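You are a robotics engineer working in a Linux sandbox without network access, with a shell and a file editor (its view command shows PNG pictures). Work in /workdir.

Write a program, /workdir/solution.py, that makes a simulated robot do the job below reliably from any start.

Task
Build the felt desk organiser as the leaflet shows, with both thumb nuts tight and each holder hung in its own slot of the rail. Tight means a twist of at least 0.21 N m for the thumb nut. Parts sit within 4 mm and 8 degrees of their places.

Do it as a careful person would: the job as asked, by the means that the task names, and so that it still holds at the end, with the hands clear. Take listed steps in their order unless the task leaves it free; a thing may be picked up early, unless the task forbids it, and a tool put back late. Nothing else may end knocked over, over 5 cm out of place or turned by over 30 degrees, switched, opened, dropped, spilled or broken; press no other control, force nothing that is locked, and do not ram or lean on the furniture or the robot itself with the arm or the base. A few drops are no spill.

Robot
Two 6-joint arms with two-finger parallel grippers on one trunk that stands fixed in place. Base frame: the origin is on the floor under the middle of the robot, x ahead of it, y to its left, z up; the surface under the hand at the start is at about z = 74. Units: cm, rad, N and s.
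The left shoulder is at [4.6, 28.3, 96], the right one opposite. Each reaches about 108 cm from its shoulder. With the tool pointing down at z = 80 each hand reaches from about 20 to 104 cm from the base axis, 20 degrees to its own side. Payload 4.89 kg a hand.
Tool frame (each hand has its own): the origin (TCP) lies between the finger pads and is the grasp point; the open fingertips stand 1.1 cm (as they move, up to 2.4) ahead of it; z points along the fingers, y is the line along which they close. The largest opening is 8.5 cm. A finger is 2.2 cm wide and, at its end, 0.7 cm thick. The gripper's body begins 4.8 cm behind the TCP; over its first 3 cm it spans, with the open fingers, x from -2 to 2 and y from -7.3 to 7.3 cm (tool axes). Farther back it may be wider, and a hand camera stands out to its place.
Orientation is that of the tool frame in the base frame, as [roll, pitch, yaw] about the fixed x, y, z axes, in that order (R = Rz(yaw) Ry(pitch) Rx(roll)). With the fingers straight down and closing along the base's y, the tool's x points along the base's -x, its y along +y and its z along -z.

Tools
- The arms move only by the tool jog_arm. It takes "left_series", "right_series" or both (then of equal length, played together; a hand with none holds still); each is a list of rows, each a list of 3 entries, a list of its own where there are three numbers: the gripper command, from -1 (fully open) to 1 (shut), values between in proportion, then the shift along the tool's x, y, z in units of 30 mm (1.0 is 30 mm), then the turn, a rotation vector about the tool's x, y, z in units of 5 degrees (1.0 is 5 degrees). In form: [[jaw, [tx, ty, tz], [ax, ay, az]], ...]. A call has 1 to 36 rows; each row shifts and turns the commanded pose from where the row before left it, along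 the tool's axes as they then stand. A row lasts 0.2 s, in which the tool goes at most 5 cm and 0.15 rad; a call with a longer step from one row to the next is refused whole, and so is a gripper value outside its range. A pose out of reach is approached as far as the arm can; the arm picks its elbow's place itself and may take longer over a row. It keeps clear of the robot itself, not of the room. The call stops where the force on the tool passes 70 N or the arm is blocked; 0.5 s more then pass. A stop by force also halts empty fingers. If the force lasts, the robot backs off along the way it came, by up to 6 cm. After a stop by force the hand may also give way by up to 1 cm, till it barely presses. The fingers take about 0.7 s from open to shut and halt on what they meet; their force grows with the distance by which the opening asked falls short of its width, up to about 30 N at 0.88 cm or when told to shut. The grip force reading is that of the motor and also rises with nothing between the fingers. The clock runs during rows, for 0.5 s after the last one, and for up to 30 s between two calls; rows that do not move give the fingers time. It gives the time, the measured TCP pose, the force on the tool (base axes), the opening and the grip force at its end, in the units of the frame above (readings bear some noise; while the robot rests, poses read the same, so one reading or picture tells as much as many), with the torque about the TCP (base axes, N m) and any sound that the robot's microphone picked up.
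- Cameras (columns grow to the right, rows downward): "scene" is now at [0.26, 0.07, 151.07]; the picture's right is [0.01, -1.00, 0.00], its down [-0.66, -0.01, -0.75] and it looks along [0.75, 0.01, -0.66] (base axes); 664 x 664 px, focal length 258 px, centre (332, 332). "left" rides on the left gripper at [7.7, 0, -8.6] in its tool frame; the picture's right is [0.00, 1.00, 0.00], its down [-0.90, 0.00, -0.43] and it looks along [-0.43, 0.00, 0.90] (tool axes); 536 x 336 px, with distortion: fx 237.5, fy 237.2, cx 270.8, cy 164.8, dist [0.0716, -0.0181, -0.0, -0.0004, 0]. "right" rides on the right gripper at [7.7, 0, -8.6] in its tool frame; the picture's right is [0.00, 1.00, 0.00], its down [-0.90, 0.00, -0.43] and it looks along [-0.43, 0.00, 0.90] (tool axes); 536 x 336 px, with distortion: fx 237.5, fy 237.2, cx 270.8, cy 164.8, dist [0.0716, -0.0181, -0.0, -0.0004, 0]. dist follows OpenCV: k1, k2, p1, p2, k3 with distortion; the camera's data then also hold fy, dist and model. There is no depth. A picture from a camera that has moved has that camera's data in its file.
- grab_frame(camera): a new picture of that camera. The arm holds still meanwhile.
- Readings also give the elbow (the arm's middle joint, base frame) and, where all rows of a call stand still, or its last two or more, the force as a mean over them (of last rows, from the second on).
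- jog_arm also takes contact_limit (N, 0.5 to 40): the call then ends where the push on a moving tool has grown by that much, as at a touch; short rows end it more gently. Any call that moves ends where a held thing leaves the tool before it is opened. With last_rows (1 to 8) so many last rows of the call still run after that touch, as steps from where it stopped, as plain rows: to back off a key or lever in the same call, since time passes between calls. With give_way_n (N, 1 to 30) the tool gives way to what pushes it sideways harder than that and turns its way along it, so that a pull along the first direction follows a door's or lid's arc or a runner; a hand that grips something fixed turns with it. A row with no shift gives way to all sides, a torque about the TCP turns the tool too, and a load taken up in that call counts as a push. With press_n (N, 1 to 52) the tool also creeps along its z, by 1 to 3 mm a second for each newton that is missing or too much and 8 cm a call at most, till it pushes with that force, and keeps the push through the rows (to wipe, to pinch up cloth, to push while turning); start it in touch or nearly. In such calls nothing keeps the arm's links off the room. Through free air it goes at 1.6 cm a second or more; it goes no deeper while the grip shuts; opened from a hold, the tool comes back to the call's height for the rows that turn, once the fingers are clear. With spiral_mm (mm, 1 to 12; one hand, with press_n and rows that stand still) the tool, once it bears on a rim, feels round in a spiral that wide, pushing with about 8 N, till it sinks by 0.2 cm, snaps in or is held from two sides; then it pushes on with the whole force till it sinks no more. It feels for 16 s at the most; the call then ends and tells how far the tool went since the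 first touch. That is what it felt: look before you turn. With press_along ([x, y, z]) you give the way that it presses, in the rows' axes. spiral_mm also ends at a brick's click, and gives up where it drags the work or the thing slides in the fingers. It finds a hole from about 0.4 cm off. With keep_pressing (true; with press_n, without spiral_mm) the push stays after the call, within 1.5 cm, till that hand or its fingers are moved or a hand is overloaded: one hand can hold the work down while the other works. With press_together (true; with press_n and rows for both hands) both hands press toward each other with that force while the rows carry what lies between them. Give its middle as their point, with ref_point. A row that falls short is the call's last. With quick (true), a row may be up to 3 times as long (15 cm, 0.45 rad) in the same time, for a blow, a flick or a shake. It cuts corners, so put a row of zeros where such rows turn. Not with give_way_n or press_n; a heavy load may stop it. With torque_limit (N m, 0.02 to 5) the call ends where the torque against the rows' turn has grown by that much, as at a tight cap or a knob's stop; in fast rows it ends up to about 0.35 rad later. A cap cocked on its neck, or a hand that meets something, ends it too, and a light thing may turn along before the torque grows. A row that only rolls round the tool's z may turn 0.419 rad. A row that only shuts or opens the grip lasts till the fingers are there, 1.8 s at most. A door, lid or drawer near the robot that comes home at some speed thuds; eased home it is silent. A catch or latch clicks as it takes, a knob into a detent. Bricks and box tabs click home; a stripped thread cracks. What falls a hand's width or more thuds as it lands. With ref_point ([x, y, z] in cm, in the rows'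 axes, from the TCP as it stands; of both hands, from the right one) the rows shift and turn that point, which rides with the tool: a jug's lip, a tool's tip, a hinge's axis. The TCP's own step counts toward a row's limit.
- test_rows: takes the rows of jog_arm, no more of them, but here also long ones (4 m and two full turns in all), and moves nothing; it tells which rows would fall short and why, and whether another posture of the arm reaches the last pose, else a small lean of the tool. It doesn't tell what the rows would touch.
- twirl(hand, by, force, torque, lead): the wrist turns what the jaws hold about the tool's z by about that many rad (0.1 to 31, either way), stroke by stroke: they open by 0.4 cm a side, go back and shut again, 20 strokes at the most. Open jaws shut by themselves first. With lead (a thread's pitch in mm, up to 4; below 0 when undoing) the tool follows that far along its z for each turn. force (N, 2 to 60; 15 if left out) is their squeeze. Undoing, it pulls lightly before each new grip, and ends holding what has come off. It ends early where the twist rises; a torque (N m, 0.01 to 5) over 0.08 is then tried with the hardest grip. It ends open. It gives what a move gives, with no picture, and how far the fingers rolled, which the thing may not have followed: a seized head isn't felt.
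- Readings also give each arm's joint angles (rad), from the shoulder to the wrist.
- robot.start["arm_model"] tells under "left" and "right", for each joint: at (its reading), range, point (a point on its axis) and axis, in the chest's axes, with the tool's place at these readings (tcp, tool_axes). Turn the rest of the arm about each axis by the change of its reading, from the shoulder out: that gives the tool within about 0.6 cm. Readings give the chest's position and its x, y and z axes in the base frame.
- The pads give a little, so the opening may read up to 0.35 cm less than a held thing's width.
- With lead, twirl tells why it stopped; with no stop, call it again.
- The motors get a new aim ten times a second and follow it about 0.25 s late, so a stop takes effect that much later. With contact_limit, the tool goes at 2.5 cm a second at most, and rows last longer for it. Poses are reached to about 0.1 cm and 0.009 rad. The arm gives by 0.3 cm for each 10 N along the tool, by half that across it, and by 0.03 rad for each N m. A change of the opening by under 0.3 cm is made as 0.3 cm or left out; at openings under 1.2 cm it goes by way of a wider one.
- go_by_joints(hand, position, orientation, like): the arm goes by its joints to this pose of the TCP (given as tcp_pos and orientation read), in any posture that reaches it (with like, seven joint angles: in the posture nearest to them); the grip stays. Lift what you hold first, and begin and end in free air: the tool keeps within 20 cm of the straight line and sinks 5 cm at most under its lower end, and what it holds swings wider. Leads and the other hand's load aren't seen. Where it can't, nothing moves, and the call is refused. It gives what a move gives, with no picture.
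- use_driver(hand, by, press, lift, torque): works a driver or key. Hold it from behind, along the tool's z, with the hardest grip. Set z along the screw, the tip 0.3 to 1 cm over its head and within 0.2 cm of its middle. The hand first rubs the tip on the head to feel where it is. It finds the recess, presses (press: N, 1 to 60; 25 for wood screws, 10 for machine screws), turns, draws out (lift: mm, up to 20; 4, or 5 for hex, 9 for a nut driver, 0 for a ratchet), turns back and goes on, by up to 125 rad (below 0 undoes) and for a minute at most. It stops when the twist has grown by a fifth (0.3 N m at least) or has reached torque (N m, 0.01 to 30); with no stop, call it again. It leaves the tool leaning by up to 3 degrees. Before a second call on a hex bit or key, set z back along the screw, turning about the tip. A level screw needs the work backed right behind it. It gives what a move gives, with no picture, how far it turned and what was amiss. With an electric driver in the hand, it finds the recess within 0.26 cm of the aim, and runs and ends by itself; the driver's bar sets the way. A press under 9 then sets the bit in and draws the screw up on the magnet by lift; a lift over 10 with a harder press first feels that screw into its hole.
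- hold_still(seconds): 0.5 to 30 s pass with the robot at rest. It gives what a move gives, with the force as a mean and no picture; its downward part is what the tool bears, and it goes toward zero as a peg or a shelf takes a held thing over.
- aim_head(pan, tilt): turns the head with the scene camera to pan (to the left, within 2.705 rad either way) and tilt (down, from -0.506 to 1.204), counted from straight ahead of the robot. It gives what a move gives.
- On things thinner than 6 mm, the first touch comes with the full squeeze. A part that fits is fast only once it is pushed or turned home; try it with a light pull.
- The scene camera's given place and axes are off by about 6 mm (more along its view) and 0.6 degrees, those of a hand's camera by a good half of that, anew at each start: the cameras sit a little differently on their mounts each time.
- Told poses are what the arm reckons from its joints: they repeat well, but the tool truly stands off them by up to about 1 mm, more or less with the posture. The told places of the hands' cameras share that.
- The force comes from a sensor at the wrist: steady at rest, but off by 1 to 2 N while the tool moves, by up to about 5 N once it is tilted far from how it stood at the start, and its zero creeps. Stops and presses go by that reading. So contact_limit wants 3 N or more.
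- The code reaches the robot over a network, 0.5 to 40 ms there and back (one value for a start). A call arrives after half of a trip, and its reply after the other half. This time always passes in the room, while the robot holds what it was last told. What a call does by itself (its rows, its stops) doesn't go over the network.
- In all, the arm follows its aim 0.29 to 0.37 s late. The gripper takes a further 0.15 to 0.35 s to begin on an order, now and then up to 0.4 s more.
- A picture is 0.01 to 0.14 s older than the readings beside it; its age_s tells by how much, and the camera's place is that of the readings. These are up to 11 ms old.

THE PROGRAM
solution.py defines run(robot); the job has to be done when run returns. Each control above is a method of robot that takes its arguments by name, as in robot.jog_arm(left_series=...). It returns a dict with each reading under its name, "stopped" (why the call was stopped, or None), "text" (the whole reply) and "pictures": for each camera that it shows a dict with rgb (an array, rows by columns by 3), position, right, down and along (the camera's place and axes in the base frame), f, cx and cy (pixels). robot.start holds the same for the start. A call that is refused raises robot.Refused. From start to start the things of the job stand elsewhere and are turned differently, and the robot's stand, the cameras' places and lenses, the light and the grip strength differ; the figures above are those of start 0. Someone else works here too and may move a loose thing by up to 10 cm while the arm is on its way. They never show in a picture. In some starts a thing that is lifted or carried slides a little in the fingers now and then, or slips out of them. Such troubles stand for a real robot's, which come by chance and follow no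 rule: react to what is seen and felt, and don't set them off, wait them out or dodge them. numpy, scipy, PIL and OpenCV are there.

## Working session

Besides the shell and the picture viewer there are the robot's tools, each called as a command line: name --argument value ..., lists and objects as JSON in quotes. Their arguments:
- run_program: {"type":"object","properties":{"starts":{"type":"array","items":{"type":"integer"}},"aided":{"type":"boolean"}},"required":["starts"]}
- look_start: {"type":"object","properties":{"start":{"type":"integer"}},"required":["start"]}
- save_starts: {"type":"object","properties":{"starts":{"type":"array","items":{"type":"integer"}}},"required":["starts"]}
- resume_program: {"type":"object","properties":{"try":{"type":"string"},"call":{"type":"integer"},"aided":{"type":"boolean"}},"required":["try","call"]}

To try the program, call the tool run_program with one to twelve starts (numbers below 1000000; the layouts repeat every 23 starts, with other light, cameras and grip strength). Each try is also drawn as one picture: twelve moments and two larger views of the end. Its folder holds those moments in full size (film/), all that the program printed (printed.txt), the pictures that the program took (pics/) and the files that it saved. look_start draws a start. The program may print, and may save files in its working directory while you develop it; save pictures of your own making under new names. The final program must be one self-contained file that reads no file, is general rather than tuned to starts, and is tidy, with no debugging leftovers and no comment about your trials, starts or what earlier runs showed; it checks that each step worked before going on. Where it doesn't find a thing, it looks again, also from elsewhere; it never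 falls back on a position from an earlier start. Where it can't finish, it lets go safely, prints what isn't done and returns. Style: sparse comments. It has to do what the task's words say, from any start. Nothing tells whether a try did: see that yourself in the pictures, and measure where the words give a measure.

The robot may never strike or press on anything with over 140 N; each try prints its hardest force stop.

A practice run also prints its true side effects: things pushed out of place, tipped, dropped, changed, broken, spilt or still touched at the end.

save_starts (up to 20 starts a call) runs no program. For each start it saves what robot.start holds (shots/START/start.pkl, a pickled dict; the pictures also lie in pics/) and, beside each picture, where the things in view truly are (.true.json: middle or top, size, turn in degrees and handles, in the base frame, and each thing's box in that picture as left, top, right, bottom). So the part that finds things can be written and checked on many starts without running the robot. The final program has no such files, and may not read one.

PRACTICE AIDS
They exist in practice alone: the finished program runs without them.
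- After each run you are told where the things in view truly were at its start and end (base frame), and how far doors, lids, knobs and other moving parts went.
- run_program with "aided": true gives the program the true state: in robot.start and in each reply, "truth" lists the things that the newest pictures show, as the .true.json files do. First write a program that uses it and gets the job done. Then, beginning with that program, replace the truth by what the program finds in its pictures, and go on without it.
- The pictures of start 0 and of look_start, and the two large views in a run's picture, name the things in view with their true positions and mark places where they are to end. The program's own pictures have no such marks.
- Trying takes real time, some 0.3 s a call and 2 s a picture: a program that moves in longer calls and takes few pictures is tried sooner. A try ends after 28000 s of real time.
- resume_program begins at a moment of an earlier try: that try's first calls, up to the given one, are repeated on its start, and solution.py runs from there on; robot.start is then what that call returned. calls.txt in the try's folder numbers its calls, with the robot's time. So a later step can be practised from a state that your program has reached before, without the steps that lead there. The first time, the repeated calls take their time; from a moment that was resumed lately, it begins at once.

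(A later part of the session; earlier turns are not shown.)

```bash
cd /workdir; cat dev/src/g_*
```

```text
# Building. For each part in the leaflet's order: its place on the base, and the height at which it goes in.

SEATS = {"first post": (pose((-ROD, 0, PLATE)), ROD_TOP),
         "second post": (pose((ROD, 0, PLATE), about(Z, 180)), ROD_TOP),
         "wide panel": (pose((0, 0, RIB)), POST_TOP),
         "rail": (pose((0, 0, 8.7)), POST_TOP),
         "narrow panel": (pose((0, 0, 11.1)), POST_TOP),
         "top bar": (pose((0, 0, POST_TOP)), ROD_TOP),
         "first nut": (pose((-ROD, 0, 17.2)), ROD_TOP),
         "second nut": (pose((ROD, 0, 17.2)), ROD_TOP)}
RAIL_TOP = 11.1
FEET = {name: RAIL_TOP + 0.28 - SHAPES[name].corners[:, 2].max() for name in SLOTS}
SEATS.update({name: (pose((x, -1.3, FEET[name])), FEET[name] + 1.6) for name, x in SLOTS.items()})
FRAME = Solids.join([SHAPES["base"].solids] + [SHAPES[name].solids.at(SEATS[name][0]) for name in list(SEATS)[:6]])
HANGING = nudged(pose(), np.array([0, -0.03, -0.15, 0.065, 0, 0]), np.array([0, -0.7, RAIL_TOP - 0.8]))
GROOVED = ("wide panel", "rail", "narrow panel")
TIGHT = 0.32


def coaxial(tools):
    return tools[:, 2, 2] < -0.999


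def near(edges, spot, radius):
    return edges[norm(edges[:, :3] - spot, axis=1) < radius]


class Builder(Handler):
    def __init__(self, robot):
        super().__init__(robot)
        self.site, self.tight = None, set()

    def small_parts(self):
        return [part for part in self.parts.values() if part.shape.radius < 7 and not part.lost]

    def seat(self, part):
        return self.base.T @ SEATS[part.name][0]

    def rise(self, part):
        seat, entry = SEATS[part.name]
        return entry - seat[2, 3]

    def offset(self, part, points=None):
        """How far points of the part, or else its middle, are from their seat in the base's axes; and its turn."""
        turned, seat = part.T @ part.shape.twins, self.seat(part)
        angles = apart(turned, seat)[1]
        points = part.shape.middle[None] if points is None else np.array(points, float)
        shifts = (carry(turned[angles.argmin()], points) - carry(seat, points)) @ self.base.T[:3, :3]
        return shifts.squeeze(), angles.min()

    def is_seated(self, part):
        """A holder's weight presses the rail a little into the felt, so it may hang that much lower."""
        shift, angle = self.offset(part)
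        shift[2] += np.clip(-shift[2], 0, 0.3) * (part.name in SLOTS)
        tilt = 1.5 if part.shape.radius > 12 else 12 if part.shape is NUT else 7.5
        return max(norm(shift) / 0.38, angle / tilt) < 1 + 0.1 * np.clip(self.misses - 2, 0, 5)

    def is_engaged(self, part):
        """Whether the part is already on its rod, in its grooves or in its slot."""
        if part.name in SLOTS:
            points = [(x, 0.6, RAIL_TOP - FEET[part.name]) for x in (-1, 1)]
        else:
            points = [(-14, 0, 0), (14, 0, 0)] if part.shape.radius > 12 else [(0, 0, 0), (0, 0, 2)]
        shifts, angle = self.offset(part, points)
        return (norm(shifts[:, :2], axis=1).max() < 0.5 and shifts[:, 2].min() > -1.3
                and shifts[:, 2].max() < self.rise(part) - 0.2 and (angle < 15 or part.shape is POST))

    def hover(self, part):
        """Where the part waits before it goes in, from its seat."""
        return (0, -1.3, self.rise(part) + 0.6) if part.name in SLOTS else (0, 0, self.rise(part) + 1.3)

    def plan(self, part, site=None, keep_out=None):
        base, seat = self.base.T if site is None else site, SEATS[part.name][0]
        twins, first = part.shape.twins[::2 if part.shape is NUT else 1], self.hover(part)
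        if self.is_engaged(part):
            twins, first = twins[[apart(base @ seat @ twins, part.T)[1].argmin()]], self.offset(part)[0]
        shifts = np.vstack([first, np.outer(np.linspace(first[2], 0, 2 + int(first[2] / 3)), Z)])
        ways = [base @ pose(shifts) @ seat @ twin for twin in twins]
        return Plan(self, part, ways, coaxial if part.shape is NUT else None, keep_out)

    def choose_site(self):
        """Where the base is best slid to, so that the hands reach all over it."""
        base, small = self.base, self.small_parts()
        x, y, yaw = np.mgrid[-28:5, -12:13:2, -24:25:4].reshape(3, -1)
        sites = nudged(base.T, np.c_[x, y, np.zeros((len(x), 3)), np.radians(yaw)], base.centre())
        cost = 0.1 * np.hypot(x, y) + 0.04 * abs(yaw) + 2 * (abs(x) + abs(y) + abs(yaw) > 0)
        fixed, plate = self.others(base, *small), base.shape.solids[:1]
        for t in np.linspace(0, 1, 9)[1:]:
            cost[plate.at(between(base.T, sites, t)).gap(fixed) < min(plate.at(base.T).gap(fixed) - 0.05, 1.2)] = NEVER
        fetcher = min(self.arms, key=lambda arm: norm(arm.shoulder - self.parts["wide panel"].centre()))
        probes = [(self.arms, pose([(x, 0, 21)], DOWN), 2, 900) for x in (-ROD, ROD)]
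        probes += [(self.arms, pose([(x, -3.5, 18)], about(X, 15) @ DOWN), 2, 100) for x in SLOTS.values()]
        probes += [([fetcher], pose([(-3, 0, 25), (3, 0, 25)], DOWN), 6, 25)]
        for arms, tools, weight, fine in probes:
            stretch = np.min([arm.posture(sites @ tool)[0] for arm in arms for tool in tools], 0)
            cost += weight * ramp(stretch, REACH - 4, REACH - 1) + fine * ramp(stretch, REACH - 1.2, REACH + 9)
        cost += 30 * ramp(self.room(carry(sites, base.shape.corners)).min(1), 3, 0)
        sites, cost = sites[np.argsort(cost)[:900]], np.sort(cost)[:900]
        swept = plate.at(between(base.T, sites[:, None], np.linspace(0, 1, 7)))
        cost += 6 * ramp(FRAME.at(sites).gap(fixed, 6.0), 6, 0) ** 2
        in_way = np.array([(swept.gap(p.solids()).min(1) < 1.0) & (apart(sites, base.T)[0] > 0.1) for p in small])
        cost += 3.5 * in_way.sum(0) + sum(ramp(FRAME.at(sites).gap(p.solids(), 4.0), 4, 1) * ~flags
                                          for p, flags in zip(small, in_way))
        return sites[cost.argmin()]

    def prepare(self):
        """Clears the way for the base and slides it within reach; tells whether it is there."""
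        if self.site is None:
            self.site = self.choose_site()
        base, site = self.base, self.site
        swept = base.shape.solids[:1].at(straight(base.T, site, 3)).flat()
        far = apart(base.T, site)[0] > 0.9 or apart(base.T, site)[1] > 4
        later = solids_of(self.fixtures) + FRAME.at(site)
        for part in sorted(self.small_parts(), key=lambda p: not self.holder(p)):
            now, then = (fetching(self.arms, part, around).min() for around in (self.others(part), later))
            if self.holder(part) or far and part.solids().gap(swept) < 0.9 or then > now + 6:
                self.advance(self.plan(part, site, swept + FRAME.at(site)))
                return False
        if far:
            self.drag(site)
        return not far

    def drag(self, site):
        """Slides the base over the table by its two rods."""
        base, holds = self.base, {}
        path = straight(base.T, site, 0.5)
        heading, pitch, roll, height = np.array(list(product(range(-60, 61, 15), (25, 35, 45, 55), (0, 180),
                                                             (6, 8, 10, 12, 14)))).T
        R = about(Z, heading) @ about(Y, -pitch) @ DOWN @ about(Z, roll)
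        for arm in self.arms:
            rod = ROD * arm.side * np.sign(base.T[1, 0]) * X
            tools = pose(place(path, rod)[:, None] + height[:, None] * Z - R[:, :, 2], R)
            ends = tools[[0, -1]] @ pose(-BACK * Z)
            checked = np.concatenate([tools[::4], tools[-1:], ends])
            gap = (arm.links(checked) + hand_solids(4.0).at(checked)).gap(self.others(base) + TOP).min(0)
            gap = np.minimum(gap, hand_solids(4.0).at(tools[0]).gap(base.solids()))
            cost = strain(arm, checked).max(0) + 0.15 * height + 4 * ramp(gap, 1.5, 0.3) + 0.01 * abs(heading)
            cost[(gap < 0.3) | (heading * arm.side > 15)] = NEVER
            if cost.min() == NEVER:
                raise NoWay("no way to take the base by its rods")
            holds[arm] = rod, height[cost.argmin()], R[cost.argmin()]

        def tool(arm, T):
            rod, height, R = holds[arm]
            return pose(place(T, rod) + height * Z - R[:, 2], R)

        for arm in self.arms:
            self.jaws(arm, 4.0)
            self.travel(arm, tool(arm, base.T) @ pose(-BACK * Z))
        self.check_base()
        for arm in self.arms:
            if self.glide(arm, tool(arm, base.T), 0.6, contact_limit=6):
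                raise Trouble("a hand met something on its way to a rod")
        for arm in self.arms:
            self.jaws(arm, 0)
        stopped = "a rod was missed"
        if all(0.3 < arm.width < 0.9 for arm in self.arms):
            path = straight(base.T, site, 0.5)
            stopped = self.jog({arm: tool(arm, path) for arm in self.arms}, contact_limit=25)
            base.move(path[sum(apart(tool(arm, path), arm.T)[0] for arm in self.arms).argmin()])
        for arm in self.arms:
            self.jaws(arm, 4.0)
            self.back_off(arm)
        self.check_base()
        if stopped:
            raise Trouble(f"sliding the base: {stopped}")

    def check_base(self):
        self.base.shots = [self.shoot(arm) for arm in self.arms]
        if not self.refit(self.base, self.base.shots, doubt=SETTLED):
            raise Lost(self.base, "is not where it was")

    def watch(self, arm, part, count, keep_out=NOTHING):
        """Shots of where the part meets the frame, by the free hand from around it and by the part's own hand."""
        observer, edges, spot = self.other(arm), part.edges(), part.centre()
        if part.shape.radius > 12:
            ends = carry(part.T, part.shape.middle + np.outer((-14, 14), X))
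            if self.is_engaged(part):
                edge_sets = [edges, self.base.edges()] + [near(edges, end, 8) for end in ends]
                return self.look_around(observer, edge_sets, count, (24, 32), keep_out, 5.0) + [self.shoot(arm)]
            spot = min(ends, key=lambda end: norm(end - observer.shoulder))
        entry = self.base.T[2, 3] + (RAIL_TOP if part.name in SLOTS else SEATS[part.name][1])
        spot[2] = np.clip(entry, edges[:, 2].min(), edges[:, 2].max())
        edge_sets = [near(edges, spot, 6), near(self.base.edges(), spot, 8)]
        return self.look_around(observer, edge_sets, count, (19, 26, 34), keep_out) + [self.shoot(arm)]

    def glance(self):
        return [self.shoot(arm) for arm in self.arms if not arm.is_home()]

    def lower(self, arm, goal, pace, limit):
        """Lowers the held part, yielding to chamfers that push it aside; tells whether it got there."""
        blocks = 0
        for _ in range(6):
            height = arm.T[2, 3]
            if not self.glide(arm, goal, pace, contact_limit=limit + blocks):
                return True
            push = (self.feel(arm) - arm.free_load)[:3]
            blocks += int(norm(push[:2]) < max(0.5 * push[2], 1.2) and arm.T[2, 3] > height - 0.15)
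            if blocks > 1:
                break
            aside = 0.07 * ramp(norm(push[:2]), 0.8, 3) * unit(push * (1, 1, 0))
            goal = pose(aside) @ goal
            self.glide(arm, pose(aside + 0.04 * Z) @ arm.T)
        return False

    def is_caught(self, arm):
        """Whether the held part withstands a light pull."""
        start = arm.T
        caught = self.glide(arm, pose(0.6 * Z) @ start, 0.12, contact_limit=4)
        self.glide(arm, start, 0.3, contact_limit=4)
        return bool(caught)

    def enter(self, arm, part, tool):
        """Gets the held part started on its rod or in its slot; into the grooves it goes one end first."""
        rise = self.rise(part)
        scatter = RNG.normal(size=3) * (0.05, 0.05, 0) * min(self.misses, 2)
        start = pose(scatter + (0, -0.06 * (part.name in SLOTS), rise + 0.4))
        if part.name in GROOVED:
            start = nudged(start, np.array([-0.35, 0, 0, 0, 0.04, 0]), np.array([14.4, 0, POST_TOP + 0.4]))
        arm.free_load = self.feel(arm)
        self.settle(arm, tool(start), 0.07, place(inv(tool(pose())) @ self.seat(part), (0, 0, 0)))
        if part.shape is NUT:
            for limit in (4, 7):
                self.glide(arm, tool(pose(-1.3 * Z) @ start), 0.12, contact_limit=limit)
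                if self.is_caught(arm):
                    return True
            return self.misses > 1 and self.is_engaged(part)
        if not self.lower(arm, tool(pose(-1.1 * Z) @ start), 0.12, 3.5 if part.name in SLOTS else 4):
            return False
        if part.name in GROOVED:
            self.glide(arm, tool(pose((0.45, 0, -1.1)) @ start), 0.12, contact_limit=5)
            if not self.lower(arm, tool(pose((0.1, 0, rise - 0.7))), 0.06, 5):
                return False
        return part.shape.radius < 12 or abs((self.feel(arm) - arm.free_load)[3:] @ self.base.T[:3, 1]) < 0.24

    def joggle(self, arm):
        """Eases the held part off the step that a rod has below its thread."""
        self.glide(arm, pose(0.08 * Z) @ arm.T)
        for _ in range(4):
            push = (self.feel(arm) - arm.free_load) * (1, 1, 0, 0, 0, 1)
            if norm(push[:3]) < 1.5 and abs(push[5]) < 0.12:
                break
            self.glide(arm, nudged(arm.T, push * (0.03, 0.03, 0, 0, 0, 0.025), arm.T[:3, 3]))
        t = np.linspace(0, 2 * np.pi, 37)
        shifts = np.c_[0.13 * np.sin(2 * t), 0.2 * np.sin(5 * t), -0.06 * t] @ self.base.T[:3, :3].T
        self.jog({arm: pose(shifts) @ arm.T}, contact_limit=15)

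    def seat_down(self, arm, part, tool):
        """Lowers the entered part till just over its seat. The felt is soft and a push would wedge the rail."""
        x, y, z = self.offset(part)[0]
        if z > 1.5:
            self.lower(arm, tool(pose((0 if part.name in GROOVED else x / 2, y / 2, 0.6))), 0.5, 9)
        height = tool(pose(0.1 * Z))[2, 3]
        for attempt in range(4):
            self.glide(arm, pose((height - arm.T[2, 3]) * Z) @ arm.T, 0.15, contact_limit=4 + min(self.misses, 4))
            if part.name in GROOVED or part.name in SLOTS or arm.T[2, 3] < height + 0.2 or attempt == 3:
                break
            self.joggle(arm)

    def untwist_rail(self, arm):
        """The holders' weight wedges the rail in its grooves. A light push back frees it to rise with the felt."""
        self.glide(arm, pose(0.5 * self.base.T[:3, 1]) @ arm.T, 0.1, contact_limit=4)

    def is_seen_in(self, arm, part):
        """Whether the part is seen on its rod, in its grooves or in its slot; in doubt it looks from more sides."""
        retreat, shots, hold = arm.solids(arm.T @ pose(-BACK * Z), False), [], arm.hold
        for count in (1 + (part.name in SLOTS), 2):
            if arm.part:
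                arm.hold, part.T = hold, arm.T @ hold
            shots += self.watch(arm, part, count, retreat)
            if self.refit(part, shots, True) and self.is_engaged(part):
                return True
        return False

    def insert(self, arm, part, seat):
        """Brings the held part to its seat, given in the base's frame, and lets go of it once it is seen there."""
        hover, observer = pose(self.hover(part)), self.other(arm)

        def tool(shift):
            return self.base.T @ shift @ seat @ inv(arm.hold)

        def give_up(why):
            self.misses += 1
            self.draw_out(arm, pose((tool(hover)[2, 3] - arm.T[2, 3]) * Z) @ arm.T)
            raise Trouble(f"the {part.name} {why}")

        if not self.is_engaged(part):
            if abs(self.offset(part)[0][:2]).max() > 2:
                self.lift(arm)
            for _ in range(3):
                self.travel(arm, tool(hover))
                if not self.refit(part, self.watch(arm, part, 2), True):
                    self.misses += 1
                    if self.misses % 3 == 0:
                        self.put_aside(arm)
                    raise Trouble(f"the {part.name} cannot be made out in the hand")
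                if norm(carry(tool(hover) @ arm.hold - part.T, part.shape.corners), axis=1).max() < 0.8:
                    break
            if observer.solids().gap(arm.solids(straight(arm.T, tool(pose()), 3)).flat()) < 2:
                self.withdraw(observer)
            self.glide(arm, tool(hover), 0.6)
            if not self.enter(arm, part, tool):
                give_up("did not go in")
        if part.shape is NUT:
            self.tighten(arm, part)
        else:
            self.seat_down(arm, part, tool)
        if not self.is_seen_in(arm, part) and arm.part:
            give_up("did not go down")
        if arm.part and abs(self.offset(part)[0][2] - 0.1) > 0.25:
            self.seat_down(arm, part, tool)
        if part.name in SLOTS:
            self.untwist_rail(arm)
        self.let_go(arm)
        if part.name in SLOTS:
            part.T = self.base.T @ HANGING @ seat
        if not self.refit(part, self.glance(), True, np.r_[0.2, 0.2, 0.3, [0.2 / part.shape.radius] * 3]):
            raise Lost(part, "is not to be seen in its place")
        if not self.is_seated(part):
            self.misses += 1
            raise Trouble(f"the {part.name} is not yet in its place")

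    def tighten(self, arm, part):
        arm.release()
        stops = 0
        for _ in range(7):
            reply = self.read(self.robot.twirl(hand=arm.name, by=31, force=25, torque=TIGHT, lead=1.0), True)
            stops += "torque" in (reply["stopped"] or "")
            if stops > 1:
                self.tight.add(part)
                break
        arm.asked, part.T = arm.width, self.seat(part)

    def mount(self, part):
        """Does the next step for a part; tells whether it is in place."""
        if not self.holder(part) and self.is_seated(part) and (part.shape is not NUT or part in self.tight):
            if part.name in SLOTS:
                for pressed in (self.parts["rail"], self.parts["narrow panel"]):
                    pressed.T = pose(-0.05 * Z) @ pressed.T
            else:
                part.T = self.seat(part)
            self.base.mounted.append(part)
            self.misses, self.left.shunned, self.right.shunned = 0, [], []
            return True
        plan = self.plan(part)
        arm = self.advance(plan)
        if arm:
            self.insert(arm, part, inv(self.base.T) @ plan.ways[plan.step[3]][-1])
        return False

    def assign(self, first, second):
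        """Gives two like parts the seats that are the easier to get them to."""
        if first.lost or second.lost:
            return
        costs = []
        for _ in range(2):
            costs.append(sum(min(self.plan(part).cost, 50) for part in (first, second)))
            first.T, second.T, first.shots, second.shots = second.T, first.T, second.shots, first.shots
        if costs[1] < costs[0]:
            first.T, second.T, first.shots, second.shots = second.T, first.T, second.shots, first.shots

    def locate(self, part, shots=()):
        """The frame, and a part that was last seen in it, are first looked for in their places."""
        if part.mounted:
            part.lost = not self.follow(part, 2 * np.diag(PUSHED), self.close_ups(part.edges(), 3, (28, 36)))
        elif self.site is not None and part is not self.base and self.is_engaged(part):
            part.lost, part.shots = False, []
            part.lost = self.confirm(part, True) < 0.45
        else:
            part.lost = True
        if part.lost:
            super().locate(part, shots)

    def persist(self, step, *needed):
        """Repeats a step until it tells that it is done, and picks up after whatever goes wrong."""
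        troubles = 0
        for _ in range(32):
            try:
                for part in self.parts.values():
                    if part.lost and part.searches < 2:
                        self.locate(part)
                if troubles > 9 or any(part.lost for part in (self.base, *needed)):
                    break
                if step():
                    return True
            except (Trouble, self.robot.Refused) as trouble:
                print(trouble)
                troubles += 1
        return False

    def let_be(self):
        """Sets down whatever is held and draws both hands back."""
        for attempt, arm in product(range(3), self.arms):
            with suppress(Trouble, self.robot.Refused):
                if arm.part and self.is_engaged(arm.part):
                    self.let_go(arm)
                elif arm.part and attempt < 2:
                    self.put_aside(arm)
                elif arm.part:
                    self.glide(arm, pose((TABLE - 0.5 - arm.part.lowest()) * Z) @ arm.T, 0.5, contact_limit=4)
                    self.let_go(arm)
                self.withdraw(arm)

    def build(self):
        """Does the leaflet's steps in their order, as far as they can be done."""
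        self.survey()
        if not self.base.mounted:
            self.persist(self.prepare, self.parts["wide panel"])
        for name in SEATS:
            part = self.parts[name]
            if part in self.base.mounted:
                continue
            if name.startswith("first"):
                self.assign(part, self.parts[name.replace("first", "second")])
            if not self.persist(partial(self.mount, part), part):
                if name not in SLOTS and part.shape is not NUT:
                    return
                self.let_be()


def run(robot):
    builder = Builder(robot)
    try:
        builder.build()
    except (Trouble, robot.Refused) as trouble:
        print(trouble)
    builder.let_be()
    missing = [name for name in SEATS if builder.parts[name] not in builder.base.mounted]
    print("Not done: " + ", ".join(missing) if missing else "The organiser is built.")
```

```bash
cd /workdir; cat dev/src/a_* dev/src/b_*
```

```text
"""Builds the felt desk organiser. Lengths are in cm, poses are 4x4 matrices in the base frame."""
from contextlib import suppress
from functools import cached_property, partial
from itertools import islice, product

import cv2
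import numpy as np
from numpy.linalg import inv, norm
from scipy.linalg import block_diag
from scipy.spatial import ConvexHull
from scipy.spatial.transform import Rotation

TABLE = 74.0
X, Y, Z = EYE = np.eye(3)
DOWN = np.diag([-1.0, 1.0, -1.0])
RNG = np.random.default_rng(0)


# Geometry

def rot(vector):
    vector = np.asarray(vector, float)
    return Rotation.from_rotvec(vector.reshape(-1, 3)).as_matrix().reshape(vector.shape + (3,))


def about(axis, degrees):
    return rot(np.radians(degrees)[..., None] * axis)


def rotvec(R):
    return Rotation.from_matrix(R[..., :3, :3].reshape(-1, 3, 3)).as_rotvec().reshape(R.shape[:-2] + (3,))


def pose(p=(0, 0, 0), R=EYE):
    p = np.asarray(p, float)
    T = np.zeros(np.broadcast_shapes(p.shape[:-1], R.shape[:-2]) + (4, 4))
    T[..., :3, :3], T[..., :3, 3], T[..., 3, 3] = R, p, 1
    return T


def carry(T, points):
    return points @ T[..., :3, :3].swapaxes(-1, -2) + T[..., None, :3, 3]


def place(T, point):
    return T[..., :3, :3] @ np.asarray(point, float) + T[..., :3, 3]


def unit(v):
    return v / np.maximum(norm(v, axis=-1, keepdims=True), 1e-9)


def dot(a, b):
    return (a * b).sum(-1)


def nudged(T, step, pivot):
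    """T shifted by step[:3] and turned by step[3:] about a point, all in base axes."""
    R = rot(step[..., 3:])
    return pose(pivot + step[..., :3] - (R @ pivot[..., None])[..., 0], R) @ T


def apart(A, B, point=(0, 0, 0)):
    """Distance at a point and angle in degrees between two poses."""
    return norm(place(A, point) - place(B, point), axis=-1), np.degrees(norm(rotvec(inv(A) @ B), axis=-1))


class Solids:
    """Rounded boxes: poses (..., n, 4, 4) and sizes (..., n, 4), three half lengths and a radius."""

    def __init__(self, T, size):
        self.T, self.size = T, size

    @classmethod
    def boxes(cls, rows):
        rows = np.array([list(r) + [0] * (7 - len(r)) for r in rows], float).reshape(-1, 7)
        low, high, radius = rows[:, 0:6:2], rows[:, 1:6:2], rows[:, 6:]
        return cls(pose((low + high) / 2), np.c_[(high - low) / 2 - radius, radius])

    @classmethod
    def join(cls, groups):
        groups = list(groups)
        batch = np.broadcast_shapes(*(g.T.shape[:-3] for g in groups))
        return cls(np.concatenate([np.broadcast_to(g.T, batch + g.T.shape[-3:]) for g in groups], -3),
                   np.concatenate([np.broadcast_to(g.size, batch + g.size.shape[-2:]) for g in groups], -2))

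    def __add__(self, other):
        return Solids.join([self, other])

    def __getitem__(self, which):
        return Solids(self.T[..., which, :, :], self.size[..., which, :])

    def at(self, T):
        return Solids(T[..., None, :, :] @ self.T, self.size)

    def flat(self):
        return Solids(self.T.reshape(-1, 4, 4), np.broadcast_to(self.size, self.T.shape[:-2] + (4,)).reshape(-1, 4))

    def corners(self):
        signs = np.array(list(product((-1, 1), repeat=3)))
        return carry(self.T, signs * (self.size[..., None, :3] + self.size[..., None, 3:]))

    def lowest(self):
        return (self.T[..., 2, 3] - dot(abs(self.T[..., 2, :3]), self.size[..., :3]) - self.size[..., 3]).min(-1)

    def gap(self, fixed, far=3.0):
        """Clearance to fixed solids for each pose of this batch, by separating axes."""
        own = self.flat()
        turn, half = fixed.T[:, :3, :3], fixed.size[:, :3]
        centre = (own.T[None, :, :3, 3] - fixed.T[:, None, :3, 3]) @ turn
        outside = centre - np.clip(centre, -half[:, None], half[:, None])
        reach = norm(own.size[:, :3], axis=1) + own.size[:, 3] + fixed.size[:, 3:] + far
        j, i = np.nonzero(dot(outside, outside) < reach ** 2)
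        sides = own.T[i, :3, :3].swapaxes(1, 2) @ turn[j]
        crossed = np.cross(EYE[None, :, None], sides[:, None]).reshape(-1, 9, 3)
        axes = np.concatenate([np.broadcast_to(EYE, sides.shape), sides, crossed, outside[j, i][:, None]], 1)
        length = norm(axes, axis=2)
        space = (abs(axes @ centre[j, i][..., None]) - abs(axes) @ half[j][..., None]
                 - abs(axes @ sides.swapaxes(1, 2)) @ own.size[i, :3, None])[..., 0]
        space = np.where(length > 1e-4, space / np.maximum(length, 1e-4), -np.inf).max(1)
        result = np.full(len(own.T), float(far))
        np.minimum.at(result, i, space - own.size[i, 3] - fixed.size[j, 3])
        return result.reshape(self.T.shape[:-2]).min(-1)

    def contain(self, points):
        inside = np.zeros(len(points), bool)
        for T, size in zip(self.T, self.size):
            inside |= (abs((points - T[:3, 3]) @ T[:3, :3]) < size[:3] + size[3]).all(1)
        return inside

    def hide(self, points, eye, grow=-0.04):
        """Which points are out of the eye's sight."""
        turn, half = self.T[:, :3, :3], self.size[:, :3] + 0.75 * self.size[:, 3:] + grow
        mid = points.mean(0)
        way = unit(mid - eye)
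        along = np.clip((self.T[:, :3, 3] - eye) @ way, 0, norm(mid - eye))
        off = norm(self.T[:, :3, 3] - eye - along[:, None] * way, axis=1)
        near = off < norm(half, axis=1) + norm(points - mid, axis=1).max()
        turn, half, centre = turn[near], half[near][:, None], self.T[near][:, None, :3, 3]
        start = (eye - centre) @ turn
        ray = (points - eye) @ turn
        ray[abs(ray) < 1e-9] = 1e-9
        middle, spread = -start / ray, abs(half / ray)
        a, b = middle - spread, middle + spread
        enter = np.maximum(np.maximum(a[..., 0], a[..., 1]), a[..., 2])
        leave = np.minimum(np.minimum(b[..., 0], b[..., 1]), b[..., 2])
        return ((leave > np.maximum(enter, 0)) & (enter < 1)).any(0)


NOTHING = Solids.boxes([])


def tip_ahead(width):
    return np.sqrt(32.5 - (width / 2 - 0.6) ** 2) - 3.27


def hand_solids(width, spare=0.0):
    """The gripper as it opens from a width by some more, in the tool frame; fingers first, the camera last."""
    w, t, wide = width / 2, tip_ahead(width), min(width + spare, 8.5) / 2
    sides = [(1.1, wide + 0.8, t - 1.0, t), (1.1, wide + 1.4, t - 3.9, t - 1.0), (2.0, wide + 1.7, -4.8, t - 3.8),
             (1.4, wide + 3.1, -4.8, t - 4.4)]
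    rows = [(-x, x, *sorted((s * w, s * y)), low, high) for x, y, low, high in sides for s in (-1, 1)]
    links, body = 4.8 + 0.6 * wide, 6.5 + 0.2 * wide
    return Solids.boxes(rows + [(-1.4, 1.4, -links, links, -5.5, t - 5.8), (-2, 2, -body, body, -9.5, -4.8),
                                (-3.8, 3.8, -3.8, 3.8, -16, -7.6, 2.6), (-5.3, -2.5, -2, 2, -12.8, -9.1),
                                (3, 10.1, -2.4, 2.4, -13.2, -8.5)])


def between(A, B, t):
    t = np.asarray(t, float)[..., None]
    return pose(A[..., :3, 3] * (1 - t) + B[..., :3, 3] * t, A[..., :3, :3] @ rot(rotvec(inv(A) @ B) * t))


def straight(A, B, step=1.0):
    distance, angle = apart(A, B)
    return between(A, B, np.linspace(0, 1, 2 + int(distance / step + angle / 4)))


# Parts. An edge sample is a point, its tangent and, on a cylinder's outline, a signed radius.

ROD, PLATE, RIB, POST_TOP, ROD_TOP = 15.55, 0.9, 1.5, 16.2, 18.1


def line(a, b, radius=0.0):
    a, b = np.array(a, float), np.array(b, float)
    length = norm(b - a)
    n = int(np.ceil(min(length / 0.3, 3 + length / 0.9)))
    points = a + (np.arange(n)[:, None] + 1) / (n + 1) * (b - a)
    return np.vstack([np.c_[points, np.tile([*unit(b - a), r], (n, 1))] for r in {radius, -radius}])


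def ring(x, y, z, radius, n=10):
    a = np.arange(n) * 2 * np.pi / n
    c, s, o = np.cos(a), np.sin(a), np.zeros(n)
    return np.c_[x + radius * c, y + radius * s, o + z, -s, c, o, o]


def rim(x0, x1, y0, y1, z, corner=0.0):
    return np.vstack([line((x0 + corner, y, z), (x1 - corner, y, z)) for y in (y0, y1)]
                     + [line((x, y0 + corner, z), (x, y1 - corner, z)) for x in (x0, x1)])


def block(x0, x1, y0, y1, z0, z1, corner=0.0):
    uprights = [line((x, y, z0), (x, y, z1), corner)
                for x in (x0 + corner, x1 - corner) for y in (y0 + corner, y1 - corner)]
    return np.vstack([rim(x0, x1, y0, y1, z, corner) for z in (z0, z1)] + uprights)


def chain(*points):
    return np.vstack([line(a, b) for a, b in zip(points, points[1:])])


class Shape:
    """A kind of part. A grip is (closing axis, its two faces, where the pads may bear, where to aim them)."""

    def __init__(self, colour, boxes, edges, grips=(), twins=(), middle=None):
        self.colour, self.grips = colour, grips
        self.solids = Solids.boxes(boxes)
        self.edges = np.vstack(edges)
        self.corners = self.solids.corners().reshape(-1, 3)
        half, centres = self.solids.size[:, :3] + self.solids.size[:, 3:], self.solids.T[:, :3, 3]
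        self.weight_at = np.average(centres, 0, half.prod(1))
        box = RNG.choice(len(half), 80, p=half.prod(1) / half.prod(1).sum())
        self.filling = centres[box] + half[box] * RNG.uniform(-1, 1, (80, 3))
        self.middle = (self.corners.min(0) + self.corners.max(0)) / 2 if middle is None else np.array(middle)
        self.radius = norm(self.corners - self.middle, axis=1).max()
        self.twins = self.turned([EYE, *twins])
        self.rests = self.resting_poses()

    @cached_property
    def grasps(self):
        return grasps_of(self)

    def turned(self, rotations):
        R = np.array(rotations)
        return pose(self.middle - R @ self.middle, R)

    def resting_poses(self):
        """The ways it can lie on a level top, the upright one first."""
        hull = ConvexHull(self.corners)
        planes = np.unique(hull.equations.round(3), axis=0)
        rests = []
        for plane in sorted(planes, key=lambda p: p[2]):
            up = -unit(plane[:3])
            if any((self.twins[:, :3, :3] @ T[2, :3] @ up).max() > 0.999 for T in rests):
                continue
            T = pose(R=Rotation.align_vectors([Z], [up])[0].as_matrix())
            points = carry(T, self.corners)
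            T[:3, 3] = -np.r_[place(T, self.middle)[:2], points[:, 2].min()]
            points, weight = carry(T, self.corners), place(T, self.weight_at)
            foot = ConvexHull(points[points[:, 2] < 0.03, :2]).equations
            if -(foot @ np.r_[weight[:2], 1]).max() > 0.06 * weight[2]:
                rests.append(T)
        return np.array(rests)


class Grasps:
    """Ways to hold a shape: tool poses in its frame, with their widths and how poor they are."""

    def __init__(self, groups):
        self.T, self.width, self.poor = map(np.concatenate, zip(*groups))

    def hands(self, which, spare):
        widths, index = np.unique(self.width[which], return_inverse=True)
        hands = [hand_solids(w, spare) for w in widths]
        return Solids(np.array([h.T for h in hands])[index], np.array([h.size for h in hands])[index])


def grasps_of(shape):
    found = []
    pad = np.mgrid[-1:1.01:0.125, -3.4:0:0.125].reshape(2, -1).T
    for axis, (low, high), patches, aims in shape.grips:
        width, plane = high - low, np.delete(EYE, axis, 0)
        tips, ways, poor = [], [], []
        for aim, angle in product(aims, np.radians(np.arange(0, 360, 15))):
            way = np.array([np.cos(angle), np.sin(angle)])
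            ahead = np.sign(way) * (np.arange(2) == abs(way).argmax())
            deepest = ((shape.corners @ plane.T - aim) @ ahead).max() - 0.2 - 1.1 * abs(way).min()
            for depth in np.unique(np.minimum((-0.2, 0.5, 1.2), deepest / abs(way).max())):
                tip = aim + depth * way
                a, b = (tip + pad @ [[-way[1], way[0]], way]).T
                on = np.any([(a > p[0]) & (a < p[1]) & (b > p[2]) & (b < p[3]) for p in patches], 0)
                if on.sum() / 64 > 0.7:
                    lever = norm(np.array([a[on].mean(), b[on].mean()]) - plane @ shape.weight_at)
                    tips.append(tip @ plane + EYE[axis] * (low + high) / 2)
                    ways.append(way @ plane)
                    poor.append(0.35 / np.sqrt(a[on].var() + b[on].var()) + 64 / on.sum() + 0.15 * lever)
        tips, ways, poor = np.array(tips), np.array(ways), np.array(poor)
        for closing in (EYE[axis], -EYE[axis]):
            R = np.stack([np.cross(closing, ways), closing + 0 * ways, ways], 2)
            T = pose(tips - ways * tip_ahead(width), R)
            ok = hand_solids(width + 0.2).at(T).gap(shape.solids) > 0.05
            turns = shape.twins[:12:2] if shape is NUT else shape.twins[:1]
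            found += [(turn @ T[ok], np.full(ok.sum(), width), poor[ok]) for turn in turns]
    return Grasps(found)


HALF_TURNS = [about(axis, 180) for axis in EYE]


def base_shape():
    plate, rib = (-17.25, 17.25, -6.83, 3.15, 0, PLATE), (-14.5, 14.5, -0.43, 0.43, PLATE, RIB)
    rods = [(x - 0.3, x + 0.3, -0.3, 0.3, PLATE - 0.3, ROD_TOP, 0.3) for x in (-ROD, ROD)]
    edges = [block(*plate, 1.0), block(*rib)] + [line((x, 0, PLATE + 0.3), (x, 0, 17), 0.29) for x in (-ROD, ROD)]
    return Shape("dark", [plate, rib] + rods, edges, middle=(0, -1.84, 0.4))


def post_shape():
    h = POST_TOP - PLATE
    edges = [ring(0, 0, h, 0.35), ring(0, 0, 0, 0.55)]
    for z, w in ((0, 0.5), (h, 0.73)):
        corners = [(1, w), (1.8, w), (1.8, 1.1), (-1, 1.1), (-1, -1.1), (1.8, -1.1), (1.8, -w), (1, -w), (1, w)]
        edges.append(chain(*[(x, y, z) for x, y in corners]))
    for s in (-1, 1):
        edges += [line((x, s * 1.1, 0), (x, s * 1.1, h)) for x in (-1, 1.8)]
        edges += [chain((x, s * 0.5, 0), (x, s * 0.5, h - 0.8), (x, s * 0.73, h)) for x in (1.0, 1.8)]
    heights = (13.5, 11.5, 8.5)
    grips = [(1, (-1.1, 1.1), [(-1, 1.8, 0, h)], [(0.3, z) for z in heights]),
             (0, (-1.0, 1.8), [(-1.1, 1.1, 0, h)], [(0, z) for z in heights])]
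    return Shape("metal", [(-1, 1, -1.1, 1.1, 0, h), (1, 1.8, 0.55, 1.1, 0, h), (1, 1.8, -1.1, -0.55, 0, h)],
                 edges, grips)


ALONG = (0, -3, 3, -7, 7)


def panel_shape(colour, h, thickness=0.9):
    box = (-14.4, 14.4, -thickness / 2, thickness / 2, 0, h)
    grips = [(1, (-0.45, 0.45), [(-14.4, 14.4, 0, h)], list(product(ALONG, (1.8, h - 1.8)))),
             (2, (0, h), [(-14.4, 14.4, -0.45, 0.45)], list(product(ALONG, [0])))]
    return Shape(colour, [box], [block(*box)], grips, HALF_TURNS)


def bar_shape():
    box = (-16.7, 16.7, -1.1, 1.1, 0, 1)
    holes = [ring(x, 0, z, 0.37) for x in (-ROD, ROD) for z in (-0.001, 1.001)]
    grips = [(1, (-1.1, 1.1), [(-16.7, 16.7, 0, 1)], list(product(ALONG, [0.5]))),
             (2, (0, 1), [(-16.7, 16.7, -1.1, 1.1)], list(product(ALONG, [0])))]
    return Shape("white", [box], [block(*box)] + holes, grips, HALF_TURNS)


SLOTS = {"cable hook": 10.15, "marker pocket": 3.38, "clip dish": -3.38, "pen cup": -10.15}


def rail_shape():
    edges = [line((-14.4, 0.45, z), (14.4, 0.45, z)) for z in (0, 2.4)]
    edges += [line((-13.4, -1.2, z), (13.4, -1.2, z)) for z in (0, 2.2)]
    for s in (-1, 1):
        corners = [(s * 14.4, 0.45), (s * 14.4, -0.45), (s * 13.4, -0.45), (s * 13.4, -1.2)]
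        edges += [chain(*[(x, y, z) for x, y in corners]) for z in (0, 2.4)]
        edges += [line((x, y, 0), (x, y, 2.4)) for x, y in corners]
    edges += [rim(x - 1.34, x + 1.34, -0.92, -0.45, z) for x in SLOTS.values() for z in (0, 2.4)]
    grips = [(1, (-1.2, 0.45), [(-13.4, 13.4, 0, 2.2)], list(product(ALONG, [1.2]))),
             (2, (0, 2.4), [(-14.4, 14.4, -0.45, 0.45)], list(product(ALONG, [0])))]
    return Shape("metal", [(-14.4, 14.4, -0.45, 0.45, 0, 2.4), (-13.4, 13.4, -1.2, -0.45, 0, 2.3)], edges, grips)


def nut_shape():
    edges = [ring(0, 0, 1.6, 1.35, 24), ring(0, 0, 0.5, 1.37, 24), ring(0, 0, 0, 0.8, 12), ring(0, 0, -0.001, 0.38, 8),
             line((0, 0, 0.5), (0, 0, 1.6), 1.38), line((0, 0, 0), (0, 0, 0.5), 0.8)]
    shape = Shape("dark", [(-1.4, 1.4, -1.4, 1.4, 0.5, 1.6, 0.55), (-0.8, 0.8, -0.8, 0.8, 0, 0.8, 0.4)], edges,
                  [(1, (-1.4, 1.4), [(-0.8, 0.8, 0.5, 1.6)], [(0, 0.95)])], about(Z, np.arange(15, 360, 15)))
    shape.rests = pose([(0, 0, 0), (0, 0, 1.6), (-1.05, 0, 1.38)], about(Y, np.array([0, 180, 90])))
    return shape


def hanger(h):
    """The bridge and the tapered tongue on a holder's back."""
    edges = [line((-1.2, 0.73, h), (1.2, 0.73, h)), line((-0.95, 0.6, h - 1.88), (0.95, 0.6, h - 1.88))]
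    for s in (-1, 1):
        edges += [chain((s * 1.2, 0, h), (s * 1.2, 0.73, h), (s * 1.2, 0.73, h - 1.5), (s * 0.95, 0.6, h - 1.88)),
                  line((s * 1.2, 0.45, h - 0.28), (s * 1.2, 0.45, h - 1.5))]
    return [(-1.2, 1.2, 0, 0.73, h - 0.28, h), (-1.2, 1.2, 0.45, 0.73, h - 1.55, h),
            (-0.95, 0.95, 0.55, 0.63, h - 1.85, h)], edges


def holder_shape(colour, d, h):
    boxes, edges = hanger(h)
    boxes += [(-2.05, 2.05, -0.2, 0, 0, h), (-2.05, 2.05, -d, 0.2 - d, 0, h), (-2.2, 2.2, 0.1 - d, -0.1, 0, 0.2),
              (-2.3, -2.1, 0.25 - d, -0.25, 0, h), (2.1, 2.3, 0.25 - d, -0.25, 0, h)]
    outer = block(-2.29, 2.29, -d, 0, 0, h, 0.4)
    edges += [outer[(outer[:, 1] < -0.01) | (outer[:, 2] < h - 0.01) | (abs(outer[:, 0]) > 1.2)],
              rim(-2.1, 2.1, 0.19 - d, -0.19, h, 0.3)]
    aims = [(y, z) for y in (-d / 2, -2.1) for z in (h - 1.5, h / 2, 1.3)]
    grips = [(0, (-2.3, 2.3), [(0.3 - d, -0.3, 0, h)], aims),
             (1, (-d, 0), [(-2, 2, 0, h - 1.6)], [(x, z) for x in (-1, 0, 1) for z in (0.8, h / 2 - 0.6)]),
             (1, (-d, 0.73), [(-1.2, 1.2, h - 1.5, h)], [(0, h - 1.2)])]
    return Shape(colour, boxes, edges, grips, middle=(0, -d / 2, h / 2))


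def hook_shape():
    w, d, t, h = 1.39, 3.33, 0.37, 5.0
    boxes, edges = hanger(h)
    walls = [(-t, 0, 0, h), (-d, 0, 0, 0.55), (-d, t - d, 0, 2.3)]
    profile = [(0, 0), (0, h), (-t, h), (-t, 0.55), (t - d, 0.55), (t - d, 2.3), (-d, 2.3), (-d, 0), (0, 0)]
    edges += [chain(*[(x, y, z) for y, z in profile]) for x in (-w, w)]
    edges += [line((-w, y, z), (w, y, z)) for y, z in profile[2:]]
    grips = [(0, (-w, w), walls, [(-2.4, 0.7), (-1.7, 1.0), (-0.9, 0.8), (-0.2, 2.5)]),
             (1, (-d, 0), [(-w, w, 0, 2.3)], [(x, 1.1) for x in (-0.6, 0, 0.6)])]
    return Shape("red", boxes + [(-w, w, *wall) for wall in walls], edges, grips, middle=(0, -d / 2, h / 2))


def fixture_shape(boxes, colour="wood"):
    return Shape(colour, boxes, [block(*box) for box in boxes])


POST, NUT = post_shape(), nut_shape()
SHAPES = {"base": base_shape(), "wide panel": panel_shape("blue", 7.2), "narrow panel": panel_shape("teal", 5.0),
          "top bar": bar_shape(), "rail": rail_shape(), "first post": POST, "second post": POST,
          "pen cup": holder_shape("orange", 4.15, 7.5), "clip dish": holder_shape("yellow", 3.95, 3.2),
          "marker pocket": holder_shape("green", 2.78, 5.5), "cable hook": hook_shape(),
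          "first nut": NUT, "second nut": NUT}
SQUEEZED = {"wide panel": panel_shape("blue", 7.2, 0.64), "narrow panel": panel_shape("teal", 5.0, 0.64)}
LEAFLET = fixture_shape([(-21.5, 21.5, -0.3, 9, 0, 30)], "white")
PEG_HOLDER = fixture_shape([(-5.5, 5.5, -3, 3, 0, 1.8)] + [(x - .3, x + .3, -.3, .3, 1.8, 4.1) for x in (-3.25, 3.25)])
SLOTTED_HOLDER = fixture_shape([(x - 1.5, x + 1.5, -6.4, 6.2, 0, 2.2) for x in (-6, 6)])


class Thing:
    """A part or fixture with its believed pose. Parts that are mounted on it move with it."""

    def __init__(self, name, shape, T=None):
        self.name, self.shape, self.T, self.lost = name, shape, T, T is None
        self.form, self.mounted, self.shots, self.searches = shape, [], [], 0

    def move(self, T):
        for part in self.mounted:
            part.T = T @ inv(self.T) @ part.T
        self.T = T

    def copy_at(self, T):
        twin = Thing(self.name, self.shape, self.T)
        twin.form, twin.mounted = self.form, [part.copy_at(part.T) for part in self.mounted]
        twin.move(T)
        return twin

    def solids(self):
        return Solids.join(t.form.solids.at(t.T) for t in [self] + self.mounted)

    def edges(self):
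        return np.vstack([np.c_[carry(t.T, t.form.edges[:, :3]), t.form.edges[:, 3:6] @ t.T[:3, :3].T,
                                t.form.edges[:, 6]] for t in [self] + self.mounted])

    def centre(self):
        return place(self.T, self.shape.middle)

    def lowest(self):
        return self.shape.solids.at(self.T).lowest()


def solids_of(things):
    return Solids.join([NOTHING] + [t.solids() for t in things])
```

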